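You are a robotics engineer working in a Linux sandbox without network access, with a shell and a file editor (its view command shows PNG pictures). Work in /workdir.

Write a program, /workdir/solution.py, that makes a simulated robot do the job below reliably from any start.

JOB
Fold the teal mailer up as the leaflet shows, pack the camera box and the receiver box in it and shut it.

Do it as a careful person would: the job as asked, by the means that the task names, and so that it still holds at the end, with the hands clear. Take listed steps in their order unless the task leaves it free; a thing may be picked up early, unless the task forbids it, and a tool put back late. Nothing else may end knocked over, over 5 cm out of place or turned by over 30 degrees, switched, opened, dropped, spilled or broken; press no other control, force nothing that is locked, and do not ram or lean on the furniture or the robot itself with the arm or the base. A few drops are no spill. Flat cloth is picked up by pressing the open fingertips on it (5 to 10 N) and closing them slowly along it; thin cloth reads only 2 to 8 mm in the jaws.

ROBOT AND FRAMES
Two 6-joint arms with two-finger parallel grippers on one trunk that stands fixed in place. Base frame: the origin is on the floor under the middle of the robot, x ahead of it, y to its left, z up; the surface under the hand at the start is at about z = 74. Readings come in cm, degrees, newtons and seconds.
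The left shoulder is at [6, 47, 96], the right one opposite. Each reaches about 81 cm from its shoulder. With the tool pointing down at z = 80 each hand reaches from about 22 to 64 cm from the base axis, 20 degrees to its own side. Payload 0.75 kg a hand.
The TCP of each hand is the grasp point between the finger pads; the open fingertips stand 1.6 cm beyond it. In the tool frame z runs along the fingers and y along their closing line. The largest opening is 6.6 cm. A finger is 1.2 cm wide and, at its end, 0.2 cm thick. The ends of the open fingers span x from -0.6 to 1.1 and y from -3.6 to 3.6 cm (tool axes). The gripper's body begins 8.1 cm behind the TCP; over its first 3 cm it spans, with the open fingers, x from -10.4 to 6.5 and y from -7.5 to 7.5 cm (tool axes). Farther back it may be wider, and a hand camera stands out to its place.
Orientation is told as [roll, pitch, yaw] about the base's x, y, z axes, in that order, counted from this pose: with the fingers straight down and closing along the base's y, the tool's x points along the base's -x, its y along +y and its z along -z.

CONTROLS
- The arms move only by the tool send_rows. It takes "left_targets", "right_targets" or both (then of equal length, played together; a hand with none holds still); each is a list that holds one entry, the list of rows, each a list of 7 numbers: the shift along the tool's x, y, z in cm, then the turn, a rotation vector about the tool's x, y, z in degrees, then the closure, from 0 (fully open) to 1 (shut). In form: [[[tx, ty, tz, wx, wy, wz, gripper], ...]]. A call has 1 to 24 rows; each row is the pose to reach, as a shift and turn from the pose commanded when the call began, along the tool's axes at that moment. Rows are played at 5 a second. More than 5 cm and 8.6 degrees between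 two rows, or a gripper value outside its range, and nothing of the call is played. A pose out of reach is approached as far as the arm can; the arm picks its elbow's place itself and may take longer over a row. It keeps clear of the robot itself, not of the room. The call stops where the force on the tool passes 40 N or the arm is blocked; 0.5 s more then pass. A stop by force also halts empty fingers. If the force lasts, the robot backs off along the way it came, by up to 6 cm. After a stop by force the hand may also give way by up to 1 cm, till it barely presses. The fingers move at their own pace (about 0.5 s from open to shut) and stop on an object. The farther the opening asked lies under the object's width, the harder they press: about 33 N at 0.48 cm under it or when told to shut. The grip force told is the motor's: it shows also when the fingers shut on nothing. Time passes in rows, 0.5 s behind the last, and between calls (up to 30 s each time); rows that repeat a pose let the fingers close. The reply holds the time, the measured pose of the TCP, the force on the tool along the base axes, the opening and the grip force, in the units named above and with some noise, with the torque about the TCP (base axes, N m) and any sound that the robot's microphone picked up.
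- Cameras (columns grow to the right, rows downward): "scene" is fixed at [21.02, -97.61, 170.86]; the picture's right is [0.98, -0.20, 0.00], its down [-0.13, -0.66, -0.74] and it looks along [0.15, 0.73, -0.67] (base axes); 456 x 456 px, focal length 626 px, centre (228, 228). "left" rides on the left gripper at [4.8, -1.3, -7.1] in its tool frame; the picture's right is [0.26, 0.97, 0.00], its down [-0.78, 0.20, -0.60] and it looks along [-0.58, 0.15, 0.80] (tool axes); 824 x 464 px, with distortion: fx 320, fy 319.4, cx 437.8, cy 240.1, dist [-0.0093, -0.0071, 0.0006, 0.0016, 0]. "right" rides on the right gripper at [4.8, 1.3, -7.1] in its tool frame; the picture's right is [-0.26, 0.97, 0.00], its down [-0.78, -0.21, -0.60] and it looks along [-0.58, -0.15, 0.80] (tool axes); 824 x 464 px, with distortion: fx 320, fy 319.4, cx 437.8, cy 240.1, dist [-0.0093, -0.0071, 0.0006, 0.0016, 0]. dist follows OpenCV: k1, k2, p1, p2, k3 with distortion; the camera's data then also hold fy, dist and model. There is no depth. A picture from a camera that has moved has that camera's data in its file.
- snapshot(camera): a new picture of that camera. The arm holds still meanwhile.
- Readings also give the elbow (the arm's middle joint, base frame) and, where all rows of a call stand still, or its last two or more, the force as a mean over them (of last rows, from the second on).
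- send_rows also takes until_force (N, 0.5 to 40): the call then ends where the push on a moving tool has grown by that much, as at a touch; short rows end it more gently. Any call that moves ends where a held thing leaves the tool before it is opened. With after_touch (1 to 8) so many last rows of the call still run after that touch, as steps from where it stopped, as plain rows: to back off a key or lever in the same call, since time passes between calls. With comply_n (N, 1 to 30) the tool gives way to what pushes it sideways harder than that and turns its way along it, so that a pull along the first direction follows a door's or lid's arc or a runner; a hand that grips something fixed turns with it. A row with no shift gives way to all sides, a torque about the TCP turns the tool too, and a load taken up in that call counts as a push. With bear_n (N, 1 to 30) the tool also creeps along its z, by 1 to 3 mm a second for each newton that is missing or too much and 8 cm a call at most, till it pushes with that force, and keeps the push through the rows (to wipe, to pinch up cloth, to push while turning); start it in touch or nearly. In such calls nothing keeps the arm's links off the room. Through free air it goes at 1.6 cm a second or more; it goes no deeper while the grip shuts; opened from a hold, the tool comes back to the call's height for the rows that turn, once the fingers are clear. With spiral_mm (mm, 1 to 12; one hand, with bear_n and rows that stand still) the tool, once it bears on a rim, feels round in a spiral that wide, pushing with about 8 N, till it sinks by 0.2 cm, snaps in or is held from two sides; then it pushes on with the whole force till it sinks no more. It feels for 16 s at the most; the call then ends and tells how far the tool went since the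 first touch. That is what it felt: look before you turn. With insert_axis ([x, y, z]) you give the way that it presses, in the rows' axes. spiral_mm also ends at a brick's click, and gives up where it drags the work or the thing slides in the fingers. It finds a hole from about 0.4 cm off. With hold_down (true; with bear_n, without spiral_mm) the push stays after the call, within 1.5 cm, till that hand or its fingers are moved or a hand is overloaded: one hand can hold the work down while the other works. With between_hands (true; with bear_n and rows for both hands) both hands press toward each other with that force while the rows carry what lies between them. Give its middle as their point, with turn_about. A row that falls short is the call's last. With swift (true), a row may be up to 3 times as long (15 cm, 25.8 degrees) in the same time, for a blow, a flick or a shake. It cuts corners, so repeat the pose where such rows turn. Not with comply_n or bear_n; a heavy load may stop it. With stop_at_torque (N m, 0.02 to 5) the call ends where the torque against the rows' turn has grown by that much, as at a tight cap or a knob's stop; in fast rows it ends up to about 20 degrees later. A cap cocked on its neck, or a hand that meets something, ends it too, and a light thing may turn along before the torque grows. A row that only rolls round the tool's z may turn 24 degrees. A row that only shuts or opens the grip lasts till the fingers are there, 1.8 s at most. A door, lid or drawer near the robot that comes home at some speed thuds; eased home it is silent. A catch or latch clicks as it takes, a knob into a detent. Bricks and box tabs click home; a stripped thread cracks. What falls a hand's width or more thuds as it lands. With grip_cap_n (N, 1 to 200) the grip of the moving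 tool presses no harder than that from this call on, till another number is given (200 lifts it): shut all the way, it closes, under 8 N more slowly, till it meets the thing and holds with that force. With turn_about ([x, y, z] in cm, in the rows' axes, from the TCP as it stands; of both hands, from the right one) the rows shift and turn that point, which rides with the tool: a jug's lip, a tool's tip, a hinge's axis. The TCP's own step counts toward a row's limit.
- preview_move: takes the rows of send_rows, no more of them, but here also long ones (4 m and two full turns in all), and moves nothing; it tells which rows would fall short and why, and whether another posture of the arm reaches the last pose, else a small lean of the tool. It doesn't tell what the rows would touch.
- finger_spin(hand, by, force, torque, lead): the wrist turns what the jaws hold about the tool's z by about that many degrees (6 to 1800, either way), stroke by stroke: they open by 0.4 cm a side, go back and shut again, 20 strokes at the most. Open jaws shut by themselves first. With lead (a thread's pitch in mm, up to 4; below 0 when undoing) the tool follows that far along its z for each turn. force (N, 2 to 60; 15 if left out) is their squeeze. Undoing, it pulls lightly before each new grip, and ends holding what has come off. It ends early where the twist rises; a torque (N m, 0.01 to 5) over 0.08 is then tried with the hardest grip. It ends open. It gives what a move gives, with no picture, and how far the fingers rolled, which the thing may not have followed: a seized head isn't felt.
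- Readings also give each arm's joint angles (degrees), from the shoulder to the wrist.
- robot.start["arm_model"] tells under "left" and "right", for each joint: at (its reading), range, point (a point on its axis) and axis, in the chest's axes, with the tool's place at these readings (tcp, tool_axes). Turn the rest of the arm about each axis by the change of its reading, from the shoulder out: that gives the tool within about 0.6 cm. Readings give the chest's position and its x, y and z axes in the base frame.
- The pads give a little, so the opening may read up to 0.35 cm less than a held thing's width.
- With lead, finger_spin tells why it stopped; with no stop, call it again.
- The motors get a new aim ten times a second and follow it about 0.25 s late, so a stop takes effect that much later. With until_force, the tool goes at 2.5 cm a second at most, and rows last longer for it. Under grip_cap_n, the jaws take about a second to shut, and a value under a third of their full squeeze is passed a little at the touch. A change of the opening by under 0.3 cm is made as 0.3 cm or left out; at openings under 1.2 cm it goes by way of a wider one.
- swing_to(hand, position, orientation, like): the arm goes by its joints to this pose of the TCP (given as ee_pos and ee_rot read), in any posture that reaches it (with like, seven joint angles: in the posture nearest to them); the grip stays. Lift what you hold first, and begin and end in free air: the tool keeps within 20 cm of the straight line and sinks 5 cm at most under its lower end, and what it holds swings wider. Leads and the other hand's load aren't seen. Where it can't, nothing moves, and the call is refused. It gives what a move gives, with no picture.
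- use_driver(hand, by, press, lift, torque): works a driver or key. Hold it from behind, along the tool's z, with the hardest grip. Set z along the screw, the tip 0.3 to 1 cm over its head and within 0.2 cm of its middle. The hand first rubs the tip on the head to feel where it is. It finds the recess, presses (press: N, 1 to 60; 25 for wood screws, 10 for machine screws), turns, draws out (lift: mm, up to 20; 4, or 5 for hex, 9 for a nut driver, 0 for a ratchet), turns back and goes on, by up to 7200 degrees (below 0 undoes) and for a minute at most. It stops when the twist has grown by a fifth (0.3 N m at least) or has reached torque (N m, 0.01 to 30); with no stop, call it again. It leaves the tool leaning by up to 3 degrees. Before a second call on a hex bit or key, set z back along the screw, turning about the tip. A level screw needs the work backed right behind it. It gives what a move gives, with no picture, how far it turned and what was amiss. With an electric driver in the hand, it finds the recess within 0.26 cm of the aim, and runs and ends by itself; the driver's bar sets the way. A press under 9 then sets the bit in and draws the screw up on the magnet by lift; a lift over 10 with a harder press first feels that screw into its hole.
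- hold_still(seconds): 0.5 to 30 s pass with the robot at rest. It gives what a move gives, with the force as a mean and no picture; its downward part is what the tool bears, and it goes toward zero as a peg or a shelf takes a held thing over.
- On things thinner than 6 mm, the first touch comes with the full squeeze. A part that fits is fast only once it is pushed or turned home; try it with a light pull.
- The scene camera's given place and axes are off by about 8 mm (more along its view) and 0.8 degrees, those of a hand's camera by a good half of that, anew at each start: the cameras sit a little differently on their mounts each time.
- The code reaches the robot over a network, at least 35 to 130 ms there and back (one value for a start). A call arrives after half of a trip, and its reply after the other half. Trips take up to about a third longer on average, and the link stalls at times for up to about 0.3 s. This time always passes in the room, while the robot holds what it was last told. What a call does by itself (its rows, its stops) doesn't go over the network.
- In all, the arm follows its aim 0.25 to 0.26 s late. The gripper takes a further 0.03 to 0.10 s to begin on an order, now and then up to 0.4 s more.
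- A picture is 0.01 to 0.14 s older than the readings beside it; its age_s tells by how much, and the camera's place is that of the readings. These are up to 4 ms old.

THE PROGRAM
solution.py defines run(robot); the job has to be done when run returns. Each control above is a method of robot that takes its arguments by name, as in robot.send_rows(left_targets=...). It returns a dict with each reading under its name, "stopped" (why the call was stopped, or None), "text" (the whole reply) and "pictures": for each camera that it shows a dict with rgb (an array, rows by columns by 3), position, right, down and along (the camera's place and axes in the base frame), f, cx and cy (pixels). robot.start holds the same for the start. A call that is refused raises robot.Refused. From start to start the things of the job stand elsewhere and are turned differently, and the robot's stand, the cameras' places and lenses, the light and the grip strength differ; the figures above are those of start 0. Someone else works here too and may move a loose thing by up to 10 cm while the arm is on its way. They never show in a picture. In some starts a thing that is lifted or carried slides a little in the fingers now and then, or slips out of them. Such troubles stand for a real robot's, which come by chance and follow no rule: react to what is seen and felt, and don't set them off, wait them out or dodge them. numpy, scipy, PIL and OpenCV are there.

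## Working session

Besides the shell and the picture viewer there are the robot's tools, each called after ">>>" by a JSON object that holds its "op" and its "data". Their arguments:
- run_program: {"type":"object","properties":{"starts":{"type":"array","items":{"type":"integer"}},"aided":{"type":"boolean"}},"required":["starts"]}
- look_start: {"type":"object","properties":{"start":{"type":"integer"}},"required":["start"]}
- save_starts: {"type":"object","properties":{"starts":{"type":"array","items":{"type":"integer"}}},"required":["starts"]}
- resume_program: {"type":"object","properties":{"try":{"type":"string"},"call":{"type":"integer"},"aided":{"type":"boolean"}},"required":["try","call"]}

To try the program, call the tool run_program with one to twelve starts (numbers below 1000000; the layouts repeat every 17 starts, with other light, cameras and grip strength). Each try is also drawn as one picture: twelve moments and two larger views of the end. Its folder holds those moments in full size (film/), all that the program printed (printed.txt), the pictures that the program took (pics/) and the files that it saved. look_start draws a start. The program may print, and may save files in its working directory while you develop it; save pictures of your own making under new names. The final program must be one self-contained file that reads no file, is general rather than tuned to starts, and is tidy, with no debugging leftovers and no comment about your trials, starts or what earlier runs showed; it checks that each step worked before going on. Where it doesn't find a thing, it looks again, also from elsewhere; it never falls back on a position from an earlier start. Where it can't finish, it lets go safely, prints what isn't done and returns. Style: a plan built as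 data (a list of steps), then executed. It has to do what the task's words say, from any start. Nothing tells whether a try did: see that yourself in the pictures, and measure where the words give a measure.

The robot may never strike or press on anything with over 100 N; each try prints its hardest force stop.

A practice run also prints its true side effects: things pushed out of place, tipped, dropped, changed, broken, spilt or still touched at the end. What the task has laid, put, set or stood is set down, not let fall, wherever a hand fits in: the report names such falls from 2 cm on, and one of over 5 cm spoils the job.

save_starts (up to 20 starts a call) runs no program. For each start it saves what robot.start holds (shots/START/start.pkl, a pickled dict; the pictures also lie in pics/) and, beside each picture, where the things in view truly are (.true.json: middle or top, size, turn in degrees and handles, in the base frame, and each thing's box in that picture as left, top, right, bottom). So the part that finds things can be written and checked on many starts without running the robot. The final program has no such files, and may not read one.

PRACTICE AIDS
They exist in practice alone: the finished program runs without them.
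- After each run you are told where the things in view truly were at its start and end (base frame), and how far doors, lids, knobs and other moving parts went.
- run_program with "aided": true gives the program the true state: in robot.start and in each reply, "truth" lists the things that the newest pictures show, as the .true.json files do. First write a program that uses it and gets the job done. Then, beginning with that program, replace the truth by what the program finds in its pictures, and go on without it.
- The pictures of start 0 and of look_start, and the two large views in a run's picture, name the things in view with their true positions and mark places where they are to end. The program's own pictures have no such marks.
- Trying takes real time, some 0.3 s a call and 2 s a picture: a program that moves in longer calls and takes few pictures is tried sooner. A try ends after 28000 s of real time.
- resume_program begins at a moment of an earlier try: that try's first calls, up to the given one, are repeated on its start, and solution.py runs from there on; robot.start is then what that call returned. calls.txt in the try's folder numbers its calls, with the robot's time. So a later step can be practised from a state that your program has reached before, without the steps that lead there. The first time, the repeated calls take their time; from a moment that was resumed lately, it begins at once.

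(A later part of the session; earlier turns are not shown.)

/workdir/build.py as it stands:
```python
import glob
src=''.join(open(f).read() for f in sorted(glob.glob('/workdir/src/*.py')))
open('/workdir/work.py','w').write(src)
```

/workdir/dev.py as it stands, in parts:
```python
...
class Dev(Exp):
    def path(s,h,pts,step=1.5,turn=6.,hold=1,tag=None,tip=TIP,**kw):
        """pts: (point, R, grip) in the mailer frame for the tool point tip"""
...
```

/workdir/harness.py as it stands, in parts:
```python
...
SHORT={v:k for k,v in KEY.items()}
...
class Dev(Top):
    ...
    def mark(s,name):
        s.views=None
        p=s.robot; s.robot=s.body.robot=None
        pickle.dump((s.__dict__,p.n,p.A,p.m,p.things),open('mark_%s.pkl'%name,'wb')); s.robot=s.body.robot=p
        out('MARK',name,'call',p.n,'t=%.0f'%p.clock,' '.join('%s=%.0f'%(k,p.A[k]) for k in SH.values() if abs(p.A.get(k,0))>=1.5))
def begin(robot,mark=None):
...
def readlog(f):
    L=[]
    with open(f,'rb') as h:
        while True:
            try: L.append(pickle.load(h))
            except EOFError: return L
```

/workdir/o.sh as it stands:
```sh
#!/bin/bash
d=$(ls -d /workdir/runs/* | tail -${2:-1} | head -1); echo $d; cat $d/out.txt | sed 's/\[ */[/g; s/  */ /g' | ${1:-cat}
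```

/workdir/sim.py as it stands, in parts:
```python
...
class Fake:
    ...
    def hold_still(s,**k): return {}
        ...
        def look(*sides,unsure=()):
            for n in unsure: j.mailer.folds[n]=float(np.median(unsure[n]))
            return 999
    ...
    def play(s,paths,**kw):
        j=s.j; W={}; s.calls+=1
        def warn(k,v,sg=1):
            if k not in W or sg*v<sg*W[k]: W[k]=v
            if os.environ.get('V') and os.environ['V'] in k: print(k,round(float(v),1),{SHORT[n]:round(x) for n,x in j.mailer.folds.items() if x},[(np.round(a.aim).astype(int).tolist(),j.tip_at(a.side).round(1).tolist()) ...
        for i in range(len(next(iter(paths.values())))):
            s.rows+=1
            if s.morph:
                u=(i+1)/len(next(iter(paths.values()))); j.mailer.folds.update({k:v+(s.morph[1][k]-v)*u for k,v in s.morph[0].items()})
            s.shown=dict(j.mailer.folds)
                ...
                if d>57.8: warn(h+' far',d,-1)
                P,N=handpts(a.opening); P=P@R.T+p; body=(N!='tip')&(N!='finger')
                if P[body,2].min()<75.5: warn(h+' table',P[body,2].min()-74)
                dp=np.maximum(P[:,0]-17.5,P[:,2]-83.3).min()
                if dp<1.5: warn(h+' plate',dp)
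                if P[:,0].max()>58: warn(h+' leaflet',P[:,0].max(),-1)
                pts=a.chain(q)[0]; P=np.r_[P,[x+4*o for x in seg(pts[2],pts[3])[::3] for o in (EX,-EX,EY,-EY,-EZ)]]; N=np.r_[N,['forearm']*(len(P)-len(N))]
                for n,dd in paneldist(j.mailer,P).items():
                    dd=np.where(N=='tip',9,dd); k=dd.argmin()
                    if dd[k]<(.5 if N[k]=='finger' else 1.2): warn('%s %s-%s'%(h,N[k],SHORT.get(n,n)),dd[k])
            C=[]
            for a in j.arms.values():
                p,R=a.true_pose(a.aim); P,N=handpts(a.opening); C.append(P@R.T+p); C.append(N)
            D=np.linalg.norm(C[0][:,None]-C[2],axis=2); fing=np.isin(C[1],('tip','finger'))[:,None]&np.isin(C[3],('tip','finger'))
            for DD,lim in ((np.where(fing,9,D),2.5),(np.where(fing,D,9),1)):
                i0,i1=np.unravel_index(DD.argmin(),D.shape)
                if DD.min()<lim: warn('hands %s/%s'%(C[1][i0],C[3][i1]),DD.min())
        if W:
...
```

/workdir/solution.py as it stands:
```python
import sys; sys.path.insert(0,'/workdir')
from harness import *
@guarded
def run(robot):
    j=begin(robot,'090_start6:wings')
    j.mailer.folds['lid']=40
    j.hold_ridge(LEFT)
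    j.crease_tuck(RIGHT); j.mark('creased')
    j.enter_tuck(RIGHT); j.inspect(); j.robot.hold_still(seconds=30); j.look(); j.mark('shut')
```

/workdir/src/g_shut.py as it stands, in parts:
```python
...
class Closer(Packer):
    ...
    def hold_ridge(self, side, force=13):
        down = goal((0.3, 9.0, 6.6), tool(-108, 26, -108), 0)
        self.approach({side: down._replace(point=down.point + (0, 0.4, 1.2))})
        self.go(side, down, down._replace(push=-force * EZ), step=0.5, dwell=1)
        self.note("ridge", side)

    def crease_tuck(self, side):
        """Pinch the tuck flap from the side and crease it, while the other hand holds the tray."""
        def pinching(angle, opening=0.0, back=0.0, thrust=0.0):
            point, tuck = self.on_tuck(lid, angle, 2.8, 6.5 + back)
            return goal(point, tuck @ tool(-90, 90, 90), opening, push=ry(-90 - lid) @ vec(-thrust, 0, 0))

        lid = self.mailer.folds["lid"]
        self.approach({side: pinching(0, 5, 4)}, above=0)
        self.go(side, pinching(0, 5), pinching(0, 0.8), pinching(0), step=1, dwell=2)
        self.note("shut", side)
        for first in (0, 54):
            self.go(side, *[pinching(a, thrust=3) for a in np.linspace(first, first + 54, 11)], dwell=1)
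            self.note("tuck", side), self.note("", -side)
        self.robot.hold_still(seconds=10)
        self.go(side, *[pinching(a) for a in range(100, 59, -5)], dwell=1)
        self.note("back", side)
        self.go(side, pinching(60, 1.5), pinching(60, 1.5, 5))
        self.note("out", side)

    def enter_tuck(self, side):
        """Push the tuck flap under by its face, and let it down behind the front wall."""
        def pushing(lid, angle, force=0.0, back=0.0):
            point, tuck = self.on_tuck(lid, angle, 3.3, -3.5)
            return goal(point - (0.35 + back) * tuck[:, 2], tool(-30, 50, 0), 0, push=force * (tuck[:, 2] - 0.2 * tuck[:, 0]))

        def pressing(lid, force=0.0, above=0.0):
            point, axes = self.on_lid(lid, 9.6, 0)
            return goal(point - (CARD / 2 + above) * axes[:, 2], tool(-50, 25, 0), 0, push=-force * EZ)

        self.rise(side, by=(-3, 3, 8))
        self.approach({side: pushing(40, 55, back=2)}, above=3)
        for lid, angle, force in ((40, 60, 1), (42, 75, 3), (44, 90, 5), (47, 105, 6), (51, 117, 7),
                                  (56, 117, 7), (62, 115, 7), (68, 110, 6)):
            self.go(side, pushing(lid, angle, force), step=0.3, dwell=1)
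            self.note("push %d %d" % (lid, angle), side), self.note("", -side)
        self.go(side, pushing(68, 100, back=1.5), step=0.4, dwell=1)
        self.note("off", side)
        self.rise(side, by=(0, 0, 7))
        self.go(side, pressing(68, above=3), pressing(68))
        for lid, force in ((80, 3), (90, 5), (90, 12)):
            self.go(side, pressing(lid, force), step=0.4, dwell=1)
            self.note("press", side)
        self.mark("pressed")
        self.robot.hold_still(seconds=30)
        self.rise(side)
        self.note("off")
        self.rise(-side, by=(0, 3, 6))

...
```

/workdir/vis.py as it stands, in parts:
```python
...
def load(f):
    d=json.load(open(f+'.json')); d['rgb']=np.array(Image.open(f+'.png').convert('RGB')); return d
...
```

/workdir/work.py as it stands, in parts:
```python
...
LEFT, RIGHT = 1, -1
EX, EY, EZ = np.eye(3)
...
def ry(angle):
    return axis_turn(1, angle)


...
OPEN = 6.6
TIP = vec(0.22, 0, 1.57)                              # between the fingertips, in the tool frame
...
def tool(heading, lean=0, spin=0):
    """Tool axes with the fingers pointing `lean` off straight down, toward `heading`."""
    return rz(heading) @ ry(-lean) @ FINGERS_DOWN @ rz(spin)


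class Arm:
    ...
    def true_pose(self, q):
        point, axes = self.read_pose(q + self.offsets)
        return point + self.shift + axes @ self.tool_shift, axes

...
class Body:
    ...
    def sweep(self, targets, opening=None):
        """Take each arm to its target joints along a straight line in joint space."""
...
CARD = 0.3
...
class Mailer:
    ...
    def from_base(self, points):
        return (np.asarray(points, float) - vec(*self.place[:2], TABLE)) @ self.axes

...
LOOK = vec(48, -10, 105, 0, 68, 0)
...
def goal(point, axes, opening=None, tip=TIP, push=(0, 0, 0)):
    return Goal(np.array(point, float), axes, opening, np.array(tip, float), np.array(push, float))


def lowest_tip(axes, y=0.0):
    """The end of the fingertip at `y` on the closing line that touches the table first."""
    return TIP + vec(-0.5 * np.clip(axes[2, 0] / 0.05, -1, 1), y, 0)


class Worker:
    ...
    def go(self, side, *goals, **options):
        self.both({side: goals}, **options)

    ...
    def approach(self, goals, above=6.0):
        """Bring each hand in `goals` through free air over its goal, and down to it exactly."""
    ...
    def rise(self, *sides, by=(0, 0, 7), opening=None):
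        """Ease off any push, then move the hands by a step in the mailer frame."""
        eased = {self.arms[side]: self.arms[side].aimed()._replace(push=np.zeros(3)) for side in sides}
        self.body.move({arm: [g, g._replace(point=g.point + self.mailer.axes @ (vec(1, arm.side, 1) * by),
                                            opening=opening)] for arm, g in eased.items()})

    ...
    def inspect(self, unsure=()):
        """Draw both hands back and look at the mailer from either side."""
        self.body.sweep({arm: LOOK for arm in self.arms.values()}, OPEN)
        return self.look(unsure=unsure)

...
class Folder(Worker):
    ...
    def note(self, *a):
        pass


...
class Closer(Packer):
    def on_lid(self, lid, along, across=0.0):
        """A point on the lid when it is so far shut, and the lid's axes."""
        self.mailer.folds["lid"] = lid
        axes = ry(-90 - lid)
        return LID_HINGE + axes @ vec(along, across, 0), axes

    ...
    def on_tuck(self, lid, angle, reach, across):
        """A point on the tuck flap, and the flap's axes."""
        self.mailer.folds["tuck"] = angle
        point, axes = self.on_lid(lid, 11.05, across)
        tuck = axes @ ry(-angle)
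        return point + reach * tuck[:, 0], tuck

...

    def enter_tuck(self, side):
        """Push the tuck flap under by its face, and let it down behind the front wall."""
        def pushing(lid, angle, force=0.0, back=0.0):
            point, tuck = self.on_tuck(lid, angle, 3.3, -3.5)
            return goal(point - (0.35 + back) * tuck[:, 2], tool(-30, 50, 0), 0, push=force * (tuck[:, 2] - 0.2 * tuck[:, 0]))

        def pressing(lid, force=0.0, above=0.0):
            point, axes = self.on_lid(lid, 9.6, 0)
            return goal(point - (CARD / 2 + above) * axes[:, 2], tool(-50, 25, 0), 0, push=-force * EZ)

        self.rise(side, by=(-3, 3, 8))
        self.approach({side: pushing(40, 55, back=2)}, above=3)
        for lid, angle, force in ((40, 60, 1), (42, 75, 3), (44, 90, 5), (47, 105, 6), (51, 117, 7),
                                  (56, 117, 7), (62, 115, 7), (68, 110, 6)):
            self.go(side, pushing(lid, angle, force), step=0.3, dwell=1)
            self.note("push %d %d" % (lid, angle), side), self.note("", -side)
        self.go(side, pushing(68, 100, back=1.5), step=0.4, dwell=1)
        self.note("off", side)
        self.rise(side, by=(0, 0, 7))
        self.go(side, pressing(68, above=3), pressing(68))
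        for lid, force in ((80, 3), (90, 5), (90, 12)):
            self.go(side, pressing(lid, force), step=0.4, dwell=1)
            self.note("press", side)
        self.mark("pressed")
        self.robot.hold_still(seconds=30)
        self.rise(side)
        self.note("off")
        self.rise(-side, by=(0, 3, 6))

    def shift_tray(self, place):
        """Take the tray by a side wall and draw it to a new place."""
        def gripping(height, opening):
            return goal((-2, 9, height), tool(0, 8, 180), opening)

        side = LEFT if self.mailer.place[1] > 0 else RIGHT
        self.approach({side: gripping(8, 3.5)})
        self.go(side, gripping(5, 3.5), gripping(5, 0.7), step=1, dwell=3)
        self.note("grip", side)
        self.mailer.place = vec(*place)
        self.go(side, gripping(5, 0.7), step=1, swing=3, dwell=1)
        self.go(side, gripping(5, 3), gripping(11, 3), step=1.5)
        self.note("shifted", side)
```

```bash
cd /workdir && ./o.sh
```

```text
/workdir/runs/091_start6
426 ridge l tip[0.2 9.1 6.6] e[-0.1 0.1 0. ] F[-3 4 22] w0.00/22 Lw=89
431 shut r tip[-3.2 6.3 16.7] e[0. -0.2 -0.4] F[-3 2 2] w0.17/28 F=90 Lw=88 Lid=39
432 tuck r tip[-4.6 6.4 14.3] e[-0.3 -0.1 -0.4] F[-6 3 5] w0.21/28 Lw=89 Lid=43 T=46
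432 l tip[0.3 9. 6.6] e[-0. 0. 0.] F[-3 3 24] w0.00/22 
433 tuck r tip[-3.3 6.6 11.9] e[-0.4 0.1 -0.6] F[-7 5 3] w0.24/28 Lid=51 T=92 M=(41.2,0.0,74.2,4.0,1)
433 l tip[0.4 9. 6.6] e[0.1 0. 0. ] F[-1 3 23] w0.00/22 
435 back r tip[-4.2 6.6 13.9] e[0.1 0.1 -0.5] F[6 -4 -4] w0.17/28 Lw=88 Lid=45 T=53 M=(41.1,-0.1,74.3,3.0,1)
436 out r tip[-4.2 11.5 14.1] e[0. 0. -0.3] F[5 -3 -6] w1.50/0 M=(41.1,-0.1,74.2,3.0,0)
MARK creased call 436 t=907 Lo=90 Lt=92 Li=87 Ro=90 Rt=94 Ri=86 LFe=90 RFe=90 LBe=90 RBe=90 F=90 B=91 Lid=45 T=53 Lw=88 Rw=88
444 push 40 60 r tip[-4.7 -3.4 14.4] e[0. 0.1 -0.3] F[-1 -1 2] w0.00/23 Rw=81 B=90 Lw=82 Lid=26 T=43 M=(41.8,-3.6,74.1,13.0,0)
444 l tip[-0.5 10.1 4. ] e[-0.8 1.1 -2.6] F[0 1 0] w0.00/21 
445 push 42 75 r tip[-4.4 -2.9 12.9] e[0.5 0.6 -0.5] F[1 0 3] w0.00/22 
445 l tip[-0.5 10.1 4. ] e[-0.8 1.1 -2.6] F[-1 0 0] w0.00/22 
446 push 44 90 r tip[-3.1 -2.2 11.7] e[1.5 1.3 -0.7] F[0 0 3] w0.00/22 
446 l tip[-0.5 10.1 4. ] e[-0.8 1.1 -2.6] F[0 0 0] w0.00/22 
447 push 47 105 r tip[-2. -1.7 10.7] e[2.3 1.8 -0.6] F[-2 5 3] w0.00/22 
447 l tip[-0.5 10.1 4. ] e[-0.8 1.1 -2.6] F[0 1 1] w0.00/22 
448 push 51 117 r tip[-1.1 -1.7 10.4] e[2.9 1.8 0.2] F[-2 4 3] w0.00/22 
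448 l tip[-0.5 10.1 4. ] e[-0.8 1.1 -2.6] F[0 0 0] w0.00/22 
449 push 56 117 r tip[-1.5 -1.9 9.7] e[2.8 1.6 0.3] F[0 2 2] w0.00/22 
449 l tip[-0.6 10.1 4. ] e[-0.9 1.1 -2.6] F[0 0 0] w0.00/22 
450 push 62 115 r tip[-1.8 -1.9 8.8] e[2.9 1.6 0.5] F[1 1 2] w0.00/22 
450 l tip[-0.6 10.1 4. ] e[-0.9 1.1 -2.6] F[0 1 0] w0.00/22 
451 push 68 110 r tip[-2.6 -2.3 7.7] e[2.5 1.2 0.4] F[2 -1 2] w0.00/22 
451 l tip[-0.6 10.1 4. ] e[-0.9 1.1 -2.6] F[0 0 1] w0.00/22 
452 off r tip[-7.1 -3.4 7.7] e[0. 0.1 -0.1] F[2 -5 -5] w0.00/22 
455 press r tip[-3.9 0.3 7.7] e[-0.1 0.3 -0.5] F[2 -1 4] w0.00/22 Rw=79 Lw=80 Lid=24 T=69 M=(43.4,-3.4,74.2,19.0,0)
456 press r tip[-4. 0.3 6.6] e[-0.1 0.3 0. ] F[-1 3 15] w0.00/22 Rw=80 F=91 Lw=81 Lid=25 T=78 M=(43.4,-3.4,74.1,19.0,0)
457 press r tip[-4. 0.3 6.6] e[-0. 0.3 0. ] F[0 1 22] w0.00/22 Lw=82 Lid=26
MARK pressed call 457 t=945 Lo=90 Lt=92 Li=87 Ro=90 Rt=94 Ri=86 LFe=90 RFe=90 LBe=90 RBe=90 F=91 B=90 Lid=26 T=78 Lw=82 Rw=80
459 off Rw=79 Li=88 Lw=80 Lid=23 T=46 M=(43.5,-3.3,74.1,19.0,0)
464 look [43.9 -3.6 24.3] d [-0.6 -0.1 0.3] n 303 F=88/91 B=87/90 Lid=93/22 T=100/46 LFe=92/90 LBe=88/90 Lw=85/79 Lo=90/90 Lt=92/92 Li=90/88 RFe=96/90 RBe=82/90 Rw=86/79 Ro=87/90 Rt=89/94 Ri=90/86 0.4s
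468 look [43.9 -3.6 24.1] d [-0.6 -0.1 0.1] n 300 F=87/91 B=87/90 Lid=95/22 T=100/46 LFe=92/90 LBe=88/90 Lw=85/79 Lo=89/90 Lt=93/92 Li=90/88 RFe=96/90 RBe=82/90 Rw=86/79 Ro=86/90 Rt=90/94 Ri=90/86 0.2s
MARK shut call 468 t=0 Lo=90 Lt=92 Li=88 Ro=90 Rt=94 Ri=86 LFe=90 RFe=90 LBe=90 RBe=90 F=91 B=90 Lid=22 T=46 Lw=79 Rw=79
```

```bash
cd /workdir && cat lg.py; python3 - <<'E'
from harness import *
L=readlog('runs/091_start6/log.pkl')
for e in L:
    if 435<=e['n']<=444:
        print(e['n'],e['m']['centre'],e['m']['yaw'],e['m']['tilt'],{k:e['A'][k] for k in ('Lid','T','Lw','Rw')},[(k[0],np.round(v[4]-v[0],1).tolist(),v[5]) for k,v in e['arms'].items()])
E
sed -n 16,24p runs/091_start6/calls.txt | cut -c1-150; ls runs/091_start6/film
```

```text
from harness import *
import sys
run,mark,side,a,b=sys.argv[1:6]
d=pickle.load(open('runs/%s/mark_%s.pkl'%tuple(mark.split(':')),'rb'))[0]; arm=d['arms'][1 if side=='left' else -1]
for e in readlog('runs/%s/log.pkl'%run):
    if int(a)<=e['n']<=int(b):
        aim,slack,trim,push,q,F,_=e['arms'][side]
        P,D,(p,R)=arm.chain(aim); J=np.cross(D,p+1.57*R[:,2]-P); st=np.degrees(J@push/100/JOINT_STIFFNESS)
        print(e['n'],'q-aim',np.round(q-aim,1),'strain',np.round(st,1),'sl',np.round(slack).astype(int),'dz/dq',np.round(np.radians(J[:5,2]),2))
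435 [41.1, -0.1, 74.3] -87.0 1 {'Lid': 44.8, 'T': 52.9, 'Lw': 88.0, 'Rw': 88.0} [('l', [-0.1, 0.1, 0.0, 0.3, -0.3, -0.3], [-1.6, 1.7, 22.3]), ('r', [-0.0, 0.5, -0.0, 0.1, -0.5, 0.2], [6.1, 4.2, -3.6])]
436 [41.1, -0.1, 74.2] -87.0 0 {'Lid': 44.6, 'T': 52.9, 'Lw': 87.9, 'Rw': 87.9} [('l', [-0.0, 0.1, -0.1, 0.3, -0.3, -0.3], [-1.2, 0.2, 20.3]), ('r', [0.0, 0.3, -0.2, -0.2, -0.4, 0.6], [4.6, 3.0, -6.1])]
437 [41.1, -0.1, 74.2] -87.0 0 {'Lid': 44.5, 'T': 52.8, 'Lw': 87.9, 'Rw': 87.9} [('l', [-0.0, 0.1, -0.1, 0.3, -0.4, -0.3], [-0.5, 1.9, 21.8]), ('r', [0.0, 0.0, -0.1, -0.4, -0.5, 0.4], [4.4, 0.6, -5.4])]
438 [41.1, -0.1, 74.1] -87.0 0 {'Lid': 44.1, 'T': 52.8, 'Lw': 87.9, 'Rw': 87.9} [('l', [-0.0, 0.1, -0.1, 0.3, -0.4, -0.3], [-0.6, 1.2, 22.1]), ('r', [0.2, 0.0, 0.3, 0.1, -0.2, 0.0], [-2.6, -4.3, 0.0])]
439 [40.8, -3.8, 79.4] -84.0 35 {'Lid': 30.8, 'T': 33.7, 'Lw': 85.3, 'Rw': 84.1} [('l', [-0.2, 2.4, 1.0, -1.0, -0.4, 0.1], [-0.1, 1.7, 1.3]), ('r', [0.3, 0.3, -0.3, 1.3, 0.4, -0.9], [-2.6, -6.4, 1.3])]
440 [41.8, -3.6, 74.1] -77.0 0 {'Lid': 26.1, 'T': 43.2, 'Lw': 82.1, 'Rw': 80.7} [('l', [-0.1, 2.4, 1.0, -1.0, -0.4, -0.0], [-0.1, 0.6, 1.5]), ('r', [0.4, 0.3, -0.4, 0.4, 0.5, -0.4], [-0.5, 0.2, 2.3])]
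441 [41.8, -3.6, 74.1] -77.0 0 {'Lid': 26.1, 'T': 43.2, 'Lw': 82.1, 'Rw': 80.7} [('l', [-0.1, 2.4, 1.0, -1.0, -0.4, -0.0], [-0.4, 1.3, 1.1]), ('r', [-0.0, 0.2, -0.0, 0.1, -0.3, -0.3], [2.7, 7.6, -2.0])]
442 [41.8, -3.6, 74.1] -77.0 0 {'Lid': 26.1, 'T': 43.2, 'Lw': 82.1, 'Rw': 80.7} [('l', [-0.1, 2.4, 1.0, -1.0, -0.4, -0.0], [0.1, 0.1, 0.7]), ('r', [-0.0, 0.2, 0.3, -0.4, -0.2, 0.6], [2.9, 6.8, -3.1])]
443 [41.8, -3.6, 74.1] -77.0 0 {'Lid': 26.1, 'T': 43.2, 'Lw': 82.1, 'Rw': 80.7} [('l', [-0.1, 2.4, 1.0, -1.0, -0.4, -0.0], [1.1, 1.3, 1.4]), ('r', [-0.0, -0.1, 0.3, -0.1, 0.1, 0.4], [0.8, 2.5, -5.1])]
444 [41.8, -3.6, 74.1] -77.0 0 {'Lid': 26.1, 'T': 43.2, 'Lw': 82.1, 'Rw': 80.7} [('l', [-0.1, 2.4, 1.0, -1.0, -0.4, -0.0], [-0.3, 1.4, 0.5]), ('r', [-0.1, 0.3, -0.1, 0.1, -0.0, -0.1], [-0.6, 0.5, 1.9])]
16 26.7 s snapshot
17 29.9 s send_rows
18 30.9 s hold_still
19 31.0 s snapshot
20 35.2 s send_rows
21 36.2 s hold_still
22 36.3 s snapshot
23 38.5 s send_rows
24 42.7 s send_rows
00_803s.png
01_803s.png
02_853s.png
03_853s.png
04_853s.png
05_903s.png
06_903s.png
07_975s.png
08_975s.png
09_975s.png
10_1015s.png
11_1015s.png
```

```bash
cd /workdir && sed -i 's/down._replace(push=-force \* EZ), step=0.5, dwell=1)/down._replace(push=-force * vec(0.08, 0.28, 1)), step=0.5, dwell=1)/; s/goal((0.3, 9.0, 6.6), tool(-108/goal((0.3, 8.95, 6.65), tool(-108/; s/pinching(a, thrust=3) for a in np.linspace(first, first + 54/pinching(a, thrust=2 + a \/ 30) for a in np.linspace(first, first + 54/' src/g_shut.py; python3 build.py; python3 sim.py
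```

```text
enter_tuck:1099 run:9 {r finger-T: 0.3}
calls 30 rows 292
```

>>> {"op": "resume_program", "data": {"try": "090_start6", "call": 420, "aided": true}}

```text
start 6: the program ran to its end; ended at 1011 s after 43 calls; force stops 0; side effects: none; picture: runs/092_start6/film.png
truly, at the start (base frame, cm): teal mailer middle [33.6, 1.6, 74.1], turned -104.0 degrees; camera box middle [30.4, 32.8, 75.0], turned 107.0 degrees; teal mailer inside top [34.0, 1.5, 74.3], turned -104.0 degrees; receiver box middle [32.2, -37.0, 74.9], turned 0.0 degrees; teal mailer right wall top middle [29.7, -13.9, 74.1], turned to 0.0 degrees (shut 90.0, open 0.0); teal mailer right outer wall middle [30.5, -10.5, 74.1], turned to -0.0 degrees (shut 90.0, open 0.0); teal mailer right inner wall middle [28.8, -17.2, 74.1], turned to 0.0 degrees (shut 90.0, open 0.0); teal mailer right back ear middle [39.2, -11.7, 74.1], turned to 0.0 degrees (shut 90.0, open 0.0); teal mailer right front ear middle [22.4, -7.4, 74.1], turned to -0.0 degrees (shut 90.0, open 0.0); teal mailer left outer wall middle [36.7, 13.7, 74.1], turned to -0.0 degrees (shut 90.0, open 0.0); teal mailer left front ear middle [28.0, 14.9, 74.1], turned to -0.0 degrees (shut 90.0, open 0.0); teal mailer left wall top middle [37.5, 17.1, 74.1], turned to 0.0 degrees (shut 90.0, open 0.0); teal mailer right lid wing middle [48.0, -12.9, 74.1], turned to 0.0 degrees (shut 90.0, open 0.0); teal mailer back wall middle [42.1, -0.6, 74.1], turned to -0.0 degrees (shut 90.0, open 0.0); teal mailer left inner wall middle [38.4, 20.4, 74.1], turned to 0.0 degrees (shut 90.0, open 0.0); teal mailer front wall middle [25.1, 3.8, 74.1], turned to 0.0 degrees (shut 90.0, open 0.0)
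truly, at the end (base frame, cm): teal mailer middle [43.1, -0.6, 74.1], turned -75.0 degrees; camera box middle [42.2, 2.6, 75.3], turned 16.0 degrees; teal mailer inside top [43.5, -0.5, 74.3], turned -75.0 degrees; receiver box middle [44.4, -3.7, 75.2], turned -164.0 degrees; teal mailer left lid wing middle [42.5, 9.0, 84.9], turned to 59.3 degrees (shut 90.0, open 0.0); teal mailer tuck flap middle [42.1, -0.8, 91.2], turned to 56.3 degrees (shut 90.0, open 0.0); teal mailer right lid wing middle [47.5, -9.4, 84.9], turned to 52.6 degrees (shut 90.0, open 0.0); teal mailer left wall top middle [40.8, 8.1, 80.4], turned to 92.3 degrees (shut 90.0, open 0.0); teal mailer right wall top middle [45.5, -9.3, 80.4], turned to 93.6 degrees (shut 90.0, open 0.0); teal mailer left outer wall middle [40.7, 8.5, 77.3], turned to 89.6 degrees (shut 90.0, open 0.0); teal mailer left inner wall middle [40.9, 7.8, 77.3], turned to 87.0 degrees (shut 90.0, open 0.0); teal mailer lid middle [46.7, 0.4, 85.6], turned to 22.7 degrees (shut 90.0, open 0.0); teal mailer right outer wall middle [45.5, -9.6, 77.3], turned to 89.6 degrees (shut 90.0, open 0.0); teal mailer right inner wall middle [45.4, -8.9, 77.3], turned to 85.7 degrees (shut 90.0, open 0.0); teal mailer front wall middle [37.7, -2.0, 77.3], turned to 90.8 degrees (shut 90.0, open 0.0); teal mailer back wall middle [48.6, 0.9, 77.3], turned to 89.0 degrees (shut 90.0, open 0.0)
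truly, parts that move: teal mailer right wall top turns from 90 (shut) to 0 (open) degrees: 0 at the start, 0 to 93.7 on the way, 93.6 at the end; teal mailer right outer wall turns from 90 (shut) to 0 (open) degrees: -0 at the start, -0 to 89.6 on the way, 89.6 at the end; teal mailer right inner wall turns from 90 (shut) to 0 (open) degrees: 0 at the start, 0 to 85.7 on the way, 85.7 at the end; teal mailer right back ear turns from 90 (shut) to 0 (open) degrees: 0 at the start, 0 to 0 on the way, 0 at the end; teal mailer right front ear turns from 90 (shut) to 0 (open) degrees: -0 at the start, -0 to -0 on the way, -0 at the end; teal mailer left outer wall turns from 90 (shut) to 0 (open) degrees: -0 at the start, -0 to 90.4 on the way, 89.6 at the end; teal mailer left front ear turns from 90 (shut) to 0 (open) degrees: -0 at the start, -0 to -0 on the way, -0 at the end; teal mailer left wall top turns from 90 (shut) to 0 (open) degrees: 0 at the start, 0 to 93.2 on the way, 92.3 at the end
```

```bash
cd /workdir && ./o.sh "grep -v look"
```

```text
/workdir/runs/092_start6
426 ridge l tip[0.2 8.9 6.7] e[-0.1 -0. 0. ] F[-2 8 23] w0.00/22 Lw=89
429 shut r tip[-3.4 6.4 17.1] e[-0.1 -0.1 0. ] F[-5 3 4] w0.17/28 Rw=87 F=90 Lid=38
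430 tuck r tip[-4.6 6.6 14.4] e[-0.3 0.1 -0.3] F[-7 5 6] w0.17/28 Rw=88 B=90 Lid=43 T=48 M=(40.7,0.1,74.1,1.0,0)
430 l tip[0.3 8.8 6.7] e[-0. -0.1 0. ] F[-1 6 22] w0.00/22 
431 tuck r tip[-3. 6.8 11.9] e[-0.1 0.3 -0.7] F[-9 6 6] w0.21/28 B=88 Lid=48 T=97 M=(41.1,0.0,74.1,4.0,0)
431 l tip[0.3 8.8 6.7] e[0. -0.1 0. ] F[1 5 20] w0.00/22 
433 back r tip[-4.1 6.7 14.1] e[0.1 0.2 -0.4] F[4 -1 -1] w0.17/28 B=89 Lid=45 T=56 M=(41.0,-0.1,74.2,3.0,1)
434 out r tip[-4.3 11.4 14.2] e[-0.1 -0.1 -0.2] F[4 -2 -7] w1.50/0 B=90 Lw=88 Lid=44 M=(41.0,-0.1,74.1,3.0,0)
MARK creased call 434 t=906 Lo=90 Lt=92 Li=87 Ro=90 Rt=94 Ri=86 LFe=90 RFe=90 LBe=90 RBe=90 F=90 B=90 Lid=44 T=56 Lw=88 Rw=88
439 push 40 60 r tip[-4.9 -3.2 14.2] e[-0.1 0.3 -0.4] F[-1 3 3] w0.00/22 Rw=79 Lw=82 Lid=24 T=54
439 l tip[0.3 8.7 6.7] e[0. -0.3 0.1] F[2 4 22] w0.00/22 
440 push 42 75 r tip[-4.4 -3. 12.8] e[0.4 0.5 -0.6] F[-1 -1 2] w0.00/22 
440 l tip[0.3 8.6 6.7] e[0. -0.3 0.1] F[1 4 21] w0.00/22 
441 push 44 90 r tip[-3.1 -2.3 11.7] e[1.5 1.2 -0.6] F[-1 0 2] w0.00/22 
441 l tip[0.3 8.6 6.7] e[0. -0.3 0.1] F[1 3 21] w0.00/22 
442 push 47 105 r tip[-2.3 -1.7 10.7] e[2. 1.8 -0.5] F[-3 4 4] w0.00/22 
442 l tip[0.3 8.6 6.7] e[0. -0.3 0.1] F[2 4 21] w0.00/22 
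443 push 51 117 r tip[-1.3 -1.8 10.4] e[2.6 1.7 0.2] F[-4 7 3] w0.00/22 Rw=54 Lid=22 T=56
443 l tip[0.3 8.6 6.7] e[0. -0.3 0.1] F[2 3 20] w0.00/22 
444 push 56 117 r tip[-1.4 -1.8 9.9] e[2.9 1.7 0.5] F[0 0 2] w0.00/22 Rw=53 Lw=79 T=57
444 l tip[0.3 8.6 6.7] e[0. -0.3 0.1] F[1 3 21] w0.00/22 
445 push 62 115 r tip[-1.7 -1.8 8.9] e[2.9 1.7 0.5] F[0 -1 2] w0.00/22 
445 l tip[0.3 8.6 6.7] e[0. -0.3 0.1] F[1 4 20] w0.00/22 
446 push 68 110 r tip[-2.6 -2.1 7.7] e[2.4 1.4 0.4] F[0 0 3] w0.00/22 
446 l tip[0.3 8.6 6.7] e[0. -0.3 0.1] F[1 2 20] w0.00/22 
447 off r tip[-7.1 -3.3 7.6] e[0. 0.2 -0.2] F[4 -8 -4] w0.00/22 
450 press r tip[-4. 0.4 7.5] e[-0.2 0.4 -0.7] F[-1 3 4] w0.00/22 Lt=93 B=89 Lw=74 Lid=23 T=74 M=(42.5,-0.4,74.1,12.0,0)
451 press r tip[-3.8 0.3 6.6] e[0.1 0.3 0. ] F[-3 7 14] w0.00/22 F=91 T=85
452 press r tip[-3.8 0.3 6.6] e[0.2 0.3 -0. ] F[-1 3 23] w0.00/21 T=86
MARK pressed call 452 t=941 Lo=90 Lt=93 Li=87 Ro=90 Rt=94 Ri=86 LFe=90 RFe=90 LBe=90 RBe=90 F=91 B=89 Lid=23 T=86 Lw=74 Rw=53
454 off T=57
MARK shut call 463 t=0 Lo=90 Lt=92 Li=87 Ro=90 Rt=94 Ri=86 LFe=90 RFe=90 LBe=90 RBe=90 F=91 B=89 Lid=23 T=56 Lw=59 Rw=53
```

```bash
cd /workdir && python3 - <<'E'
from harness import *
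L=readlog('runs/092_start6/log.pkl')
d=pickle.load(open('runs/092_start6/mark_creased.pkl','rb'))[0]; arm=d['arms'][-1]; m=d['mailer']
for e in L:
    if 434<=e['n']<=439:
        v=e['arms']['right']; p,R=arm.true_pose(v[4])
        print(e['n'],e['clock'],e['m']['centre'],e['m']['tilt'],{k:e['A'][k] for k in ('Lid','T','Lw','Rw')},v[4],m.from_base(p+R@TIP),v[5])
E
sed -n 1099p work.py; ls runs/092_start6/film
```

```text
434 906.0 [41.0, -0.1, 74.1] 0 {'Lid': 44.0, 'T': 55.7, 'Lw': 88.5, 'Rw': 87.8} [ 24.5  37.3 121.9 114.4  79.7 -79.5] [ -4.26 -11.42  14.15] [4.4, 2.3, -6.6]
435 907.8 [41.0, -0.1, 74.1] 0 {'Lid': 43.8, 'T': 55.7, 'Lw': 88.7, 'Rw': 87.8} [ 21.6  18.3 132.8 109.8  78.  -71.6] [ -7.54 -14.43  22.18] [4.5, 1.9, -4.4]
436 913.1 [41.0, -0.1, 74.1] 0 {'Lid': 43.3, 'T': 55.7, 'Lw': 88.8, 'Rw': 87.8} [ 57.8  22.8 101.3 -13.2  45.8  41.6] [ -7.1  -10.84   9.48] [-3.0, -4.8, 1.5]
437 915.3 [41.0, -0.1, 74.1] 0 {'Lid': 23.8, 'T': 54.2, 'Lw': 82.4, 'Rw': 79.0} [ 70.3  24.6  90.4 -54.   35.   79.1] [-5.06  3.68 19.9 ] [-2.9, -6.9, 1.3]
438 916.5 [41.0, -0.1, 74.1] 0 {'Lid': 23.8, 'T': 54.2, 'Lw': 82.4, 'Rw': 79.0} [ 70.1  26.9  92.9 -60.   32.1  86.3] [-4.98  3.54 16.98] [-0.4, 0.2, 2.5]
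439 918.8 [41.0, -0.1, 74.1] 0 {'Lid': 23.8, 'T': 54.2, 'Lw': 82.4, 'Rw': 79.0} [ 69.8  29.5  94.2 -64.5  30.5  91.4] [-4.81  3.28 14.23] [-1.0, -2.7, 3.2]
        self.approach({side: pushing(40, 55, back=2)}, above=3)
00_864s.png
01_864s.png
02_913s.png
03_913s.png
04_913s.png
05_913s.png
06_971s.png
07_971s.png
08_971s.png
09_971s.png
10_1011s.png
11_1011s.png
```

```bash
cd /workdir && python3 - <<'E'
s=open('sim.py').read()
s=s.replace("j=s.j; W={}; s.calls+=1","j=s.j; W={}; s.calls+=1; sw=inspect.stack()[1].function=='sweep'")
s=s.replace("dd=np.where(N=='tip',9,dd); k=dd.argmin()","dd=dd-1 if sw else np.where(N=='tip',9,dd); k=dd.argmin()")
s=s.replace("warn('%s %s-%s'%(h,N[k],SHORT.get(n,n)),dd[k])","warn('%s %s%s-%s'%(h,'SW'*sw,N[k],SHORT.get(n,n)),dd[k]+sw)")
open('sim.py','w').write(s)
E
sed -i 's/self.rise(side, by=(-3, 3, 8))/self.rise(side, by=(-2, 8, 6))\n        self.rest(side)/' src/g_shut.py; python3 build.py; cat > solution.py <<'E'
import sys; sys.path.insert(0,'/workdir')
from harness import *
@guarded
def run(robot):
    j=begin(robot,'092_start6:creased')
    j.enter_tuck(RIGHT); j.inspect(); j.robot.hold_still(seconds=30); j.look(); j.mark('shut')
E
python3 sim.py
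```

```text
calls 21 rows 157
```

>>> {"op": "resume_program", "data": {"try": "092_start6", "call": 434, "aided": true}}

```text
start 6: the program ran to its end; ended at 1014 s after 30 calls; force stops 0; side effects: none; picture: runs/093_start6/film.png
truly, at the start (base frame, cm): teal mailer middle [33.6, 1.6, 74.1], turned -104.0 degrees; camera box middle [30.4, 32.8, 75.0], turned 107.0 degrees; teal mailer inside top [34.0, 1.5, 74.3], turned -104.0 degrees; receiver box middle [32.2, -37.0, 74.9], turned 0.0 degrees; teal mailer right wall top middle [29.7, -13.9, 74.1], turned to 0.0 degrees (shut 90.0, open 0.0); teal mailer right outer wall middle [30.5, -10.5, 74.1], turned to -0.0 degrees (shut 90.0, open 0.0); teal mailer right inner wall middle [28.8, -17.2, 74.1], turned to 0.0 degrees (shut 90.0, open 0.0); teal mailer right back ear middle [39.2, -11.7, 74.1], turned to 0.0 degrees (shut 90.0, open 0.0); teal mailer right front ear middle [22.4, -7.4, 74.1], turned to -0.0 degrees (shut 90.0, open 0.0); teal mailer left outer wall middle [36.7, 13.7, 74.1], turned to -0.0 degrees (shut 90.0, open 0.0); teal mailer left front ear middle [28.0, 14.9, 74.1], turned to -0.0 degrees (shut 90.0, open 0.0); teal mailer left wall top middle [37.5, 17.1, 74.1], turned to 0.0 degrees (shut 90.0, open 0.0); teal mailer right lid wing middle [48.0, -12.9, 74.1], turned to 0.0 degrees (shut 90.0, open 0.0); teal mailer back wall middle [42.1, -0.6, 74.1], turned to -0.0 degrees (shut 90.0, open 0.0); teal mailer left inner wall middle [38.4, 20.4, 74.1], turned to 0.0 degrees (shut 90.0, open 0.0); teal mailer front wall middle [25.1, 3.8, 74.1], turned to 0.0 degrees (shut 90.0, open 0.0)
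truly, at the end (base frame, cm): teal mailer middle [43.2, -1.2, 74.1], turned -75.0 degrees; camera box middle [42.3, 1.9, 75.3], turned 17.0 degrees; teal mailer inside top [43.6, -1.1, 74.3], turned -75.0 degrees; receiver box middle [44.7, -4.3, 75.2], turned -162.0 degrees; teal mailer tuck flap middle [42.2, -1.5, 91.1], turned to 58.5 degrees (shut 90.0, open 0.0); teal mailer left lid wing middle [42.6, 8.6, 84.9], turned to 52.6 degrees (shut 90.0, open 0.0); teal mailer right lid wing middle [47.7, -10.0, 84.9], turned to 52.5 degrees (shut 90.0, open 0.0); teal mailer left wall top middle [40.8, 7.5, 80.4], turned to 92.3 degrees (shut 90.0, open 0.0); teal mailer right wall top middle [45.6, -9.9, 80.4], turned to 93.6 degrees (shut 90.0, open 0.0); teal mailer left outer wall middle [40.7, 7.8, 77.3], turned to 89.6 degrees (shut 90.0, open 0.0); teal mailer left inner wall middle [40.9, 7.1, 77.3], turned to 87.0 degrees (shut 90.0, open 0.0); teal mailer lid middle [46.8, -0.2, 85.6], turned to 23.0 degrees (shut 90.0, open 0.0); teal mailer right outer wall middle [45.7, -10.3, 77.3], turned to 89.6 degrees (shut 90.0, open 0.0); teal mailer right inner wall middle [45.5, -9.6, 77.3], turned to 85.7 degrees (shut 90.0, open 0.0); teal mailer front wall middle [37.7, -2.7, 77.3], turned to 89.4 degrees (shut 90.0, open 0.0); teal mailer back wall middle [48.7, 0.3, 77.3], turned to 88.7 degrees (shut 90.0, open 0.0)
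truly, parts that move: teal mailer right wall top turns from 90 (shut) to 0 (open) degrees: 0 at the start, 0 to 93.7 on the way, 93.6 at the end; teal mailer right outer wall turns from 90 (shut) to 0 (open) degrees: -0 at the start, -0 to 89.6 on the way, 89.6 at the end; teal mailer right inner wall turns from 90 (shut) to 0 (open) degrees: 0 at the start, 0 to 85.7 on the way, 85.7 at the end; teal mailer right back ear turns from 90 (shut) to 0 (open) degrees: 0 at the start, 0 to 0 on the way, 0 at the end; teal mailer right front ear turns from 90 (shut) to 0 (open) degrees: -0 at the start, -0 to -0 on the way, -0 at the end; teal mailer left outer wall turns from 90 (shut) to 0 (open) degrees: -0 at the start, -0 to 90.4 on the way, 89.6 at the end; teal mailer left front ear turns from 90 (shut) to 0 (open) degrees: -0 at the start, -0 to -0 on the way, -0 at the end; teal mailer left wall top turns from 90 (shut) to 0 (open) degrees: 0 at the start, 0 to 92.4 on the way, 92.3 at the end
```

```bash
cd /workdir && ./o.sh "grep -v look"
```

```text
/workdir/runs/093_start6
440 push 40 60 r tip[-4.7 -3.3 14.5] e[0.1 0.2 -0.2] F[-1 0 4] w0.00/22 Lw=89 Lid=42 T=59
440 l tip[0.3 8.7 6.7] e[0. -0.3 0. ] F[1 3 21] w0.00/22 
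441 push 42 75 r tip[-4.7 -3.3 13.2] e[0.2 0.2 -0.3] F[-1 -2 4] w0.00/22 Lid=44 T=75
441 l tip[0.3 8.7 6.7] e[0. -0.3 0. ] F[1 4 21] w0.00/22 
442 push 44 90 r tip[-4.3 -3.1 12.1] e[0.3 0.4 -0.3] F[-2 -1 4] w0.00/22 Lid=46 T=90
442 l tip[0.3 8.6 6.7] e[0. -0.3 0. ] F[1 3 20] w0.00/21 
443 push 47 105 r tip[-3.8 -3.1 11.3] e[0.5 0.4 0.1] F[-6 4 5] w0.00/22 Lid=48 T=105
443 l tip[0.3 8.6 6.7] e[0. -0.3 0. ] F[2 3 21] w0.00/22 
444 push 51 117 r tip[-2.1 -2.4 10.6] e[1.9 1.1 0.4] F[-6 5 3] w0.00/22 Rw=83 B=89 Lw=86 Lid=30 T=127
444 l tip[0.3 8.6 6.7] e[0. -0.3 0. ] F[1 3 21] w0.00/22 
445 push 56 117 r tip[-2. -2.3 9.9] e[2.2 1.2 0.5] F[-1 -1 4] w0.00/22 Rw=81 Lw=84 Lid=28 T=121
445 l tip[0.3 8.6 6.7] e[0. -0.3 0. ] F[2 4 21] w0.00/22 
446 push 62 115 r tip[-2.1 -2.1 8.8] e[2.6 1.4 0.4] F[1 0 2] w0.00/22 Rw=78 Lw=82 Lid=24 T=68
446 l tip[0.3 8.6 6.7] e[0. -0.3 0. ] F[1 4 21] w0.00/22 
447 push 68 110 r tip[-2.4 -2.2 7.8] e[2.6 1.3 0.5] F[0 0 2] w0.00/22 
447 l tip[0.3 8.6 6.7] e[0. -0.3 0. ] F[2 4 21] w0.00/22 
448 off r tip[-7. -3.3 7.5] e[0.1 0.2 -0.2] F[2 -8 -6] w0.00/22 
451 press r tip[-4.4 0.1 7.6] e[-0.7 0.1 -0.7] F[-1 0 4] w0.00/22 Rw=53 Lw=79 Lid=20 T=94 M=(41.1,-0.2,74.1,3.0,0)
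452 press r tip[-4.6 0.3 5.9] e[-0.6 0.3 -0.7] F[-1 0 5] w0.00/22 Lid=23 T=108
453 press r tip[-4.6 0.4 5.2] e[-0.7 0.4 -1.4] F[0 -2 12] w0.00/22 T=115
MARK pressed call 453 t=944 Lo=90 Lt=92 Li=87 Ro=90 Rt=94 Ri=86 LFe=90 RFe=90 LBe=90 RBe=90 F=90 B=89 Lid=23 T=115 Lw=79 Rw=53
455 off B=88 F=89 Lw=77 Lid=22 T=56 M=(41.5,-0.4,74.1,6.0,0)
MARK shut call 464 t=0 Lo=90 Lt=92 Li=87 Ro=90 Rt=94 Ri=86 LFe=90 RFe=90 LBe=90 RBe=90 F=89 B=89 Lid=23 T=58 Lw=53 Rw=52
```

```bash
cd /workdir && python3 - <<'E'
s=open('src/g_shut.py').read()
i=s.index("    def enter_tuck"); k=s.index("    def shift_tray")
s=s[:i]+'''    def enter_tuck(self, side):
        """Straddle the lid's front corner: one finger folds the tuck flap under, and the other presses
        the lid down until it is shut."""
        def straddling(lid, angle, gap=0.0, folding=0.0, closing=0.0):
            face, tuck = self.on_tuck(lid, angle, 3.0, -1.5)
            top, axes = self.on_lid(lid, 8.3, -1.5)
            face, top = face - CARD / 2 * tuck[:, 2], top - (CARD / 2 + gap) * axes[:, 2]
            span = top - face
            hand = ry(-np.degrees(np.arctan2(span[2], span[0]))) @ tool(-90, 12, 180)
            return goal((face + top) / 2, hand, np.linalg.norm(span), lowest_tip(hand), folding * tuck[:, 2] + closing * axes[:, 2])

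        def pressing(lid, force, lean):
            top, axes = self.on_lid(lid, 8.3, -1.5)
            hand = ry(-lean) @ tool(-90, 12, 180)
            return goal(top - CARD / 2 * axes[:, 2], hand, OPEN, lowest_tip(hand, -OPEN / 2), force * axes[:, 2])

        first = straddling(43, 58, 0.8)
        self.approach({side: first._replace(point=first.point + 1.5 * EZ)})
        for state in ((43, 60, 0.8, 0.5), (44, 75, 0.6, 2), (46, 90, 0.4, 3, 0.5), (48, 105, 0, 4, 1.5), (52, 116, 0, 5, 2.5),
                      (57, 116, 0, 5, 3), (62, 115, 0, 5, 3), (69, 110, 0, 4, 3)):
            self.go(side, straddling(*state), step=0.3, dwell=1)
            self.note("push %d %d" % state[:2], side), self.note("", -side)
        self.go(side, pressing(70, 3, 20), step=0.4, dwell=1)
        self.note("off", side)
        for state in ((80, 4, 12), (90, 6, 8), (90, 14, 8)):
            self.go(side, pressing(*state), step=0.4, dwell=1)
            self.note("press", side)
        self.mark("pressed")
        self.robot.hold_still(seconds=30)
        self.rise(side)
        self.note("off")
        self.rise(-side, by=(0, 3, 6))

'''+s[k:]
open('src/g_shut.py','w').write(s)
E
python3 build.py; cat > solution.py <<'E'
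import sys; sys.path.insert(0,'/workdir')
from harness import *
@guarded
def run(robot):
    j=begin(robot,'092_start6:creased')
    j.rise(RIGHT,by=(-2,8,6)); j.body.sweep({j.arms[RIGHT]:LOOK},OPEN); j.mailer.folds.update(lid=44,tuck=56); j.look(RIGHT)
    j.enter_tuck(RIGHT); j.inspect(); j.robot.hold_still(seconds=30); j.look(); j.mark('shut')
E
python3 sim.py; python3 -c "
from work import *
print(tool(-90,12,180).round(2))"
```

```text
[[ 0.   -1.    0.  ]
 [-0.98 -0.   -0.21]
 [ 0.21  0.   -0.98]]Traceback (most recent call last):
  File "/workdir/sim.py", line 102, in <module>
    F=Fake([float(x) for x in sys.argv[1:4]] or [33.6,1.6,-14]); solution.run(F); [print(k,str(v).replace("'",'')) for k,v in F.W.items()]; print('calls',F.calls,'rows',F.rows)
                                                                 ~~~~~~~~~~~~^^^
  File "/workdir/harness.py", line 84, in run
    try: f(robot)
         ~^^^^^^^
  File "/workdir/solution.py", line 7, in run
    j.enter_tuck(RIGHT); j.inspect(); j.robot.hold_still(seconds=30); j.look(); j.mark('shut')
    ~~~~~~~~~~~~^^^^^^^
  File "/workdir/work.py", line 1105, in enter_tuck
    self.approach({side: first._replace(point=first.point + 1.5 * EZ)})
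    ~~~~~~~~~~~~~^^^^^^^^^^^^^^^^^^^^^^^^^^^^^^^^^^^^^^^^^^^^^^^^^^^^^^
  File "/workdir/work.py", line 678, in approach
    self.body.sweep({arm: arm.solve(g.point + above * EZ - g.axes @ g.tip, g.axes)
                          ~~~~~~~~~^^^^^^^^^^^^^^^^^^^^^^^^^^^^^^^^^^^^^^^^^^^^^^^
  File "/workdir/work.py", line 155, in solve
    return self.invert(point - self.shift - axes @ self.tool_shift, axes) - self.offsets
           ~~~~~~~~~~~^^^^^^^^^^^^^^^^^^^^^^^^^^^^^^^^^^^^^^^^^^^^^^^^^^^
  File "/workdir/work.py", line 162, in invert
    raise Trouble("a pose is out of the %s arm's reach" % self.name)
work.Trouble: a pose is out of the right arm's reach
```

```bash
cd /workdir && sed -i 's/tool(-90, 12, 180)/tool(-90, 20, 180)/; s/first = straddling(43, 58, 0.8)/first = straddling(43, 58, 2.2)/; s/(43, 60, 0.8, 0.5), (44, 75, 0.6, 2), (46, 90, 0.4, 3, 0.5)/(43, 60, 2.2, 0.5), (44, 75, 1.5, 2), (46, 90, 0.7, 3, 0.5)/; s/first.point + 1.5 \* EZ)})/first.point + 1.5 * EZ)}, above=2)/' src/g_shut.py; python3 build.py; python3 sim.py
```

```text
enter_tuck:1108 run:7 {r lim5: -3.1, r jump: 355.5}
enter_tuck:1110 run:7 {r lim5: -5.6, r jump: 351.7}
calls 19 rows 146
```

```bash
cd /workdir && sed -i 's/tool(-90, 20, 180)/tool(-90, 20, 0)/; s/lowest_tip(hand, -OPEN \/ 2), force/lowest_tip(hand, OPEN \/ 2), force/' src/g_shut.py; python3 build.py; python3 sim.py
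```

```text
calls 19 rows 120
```

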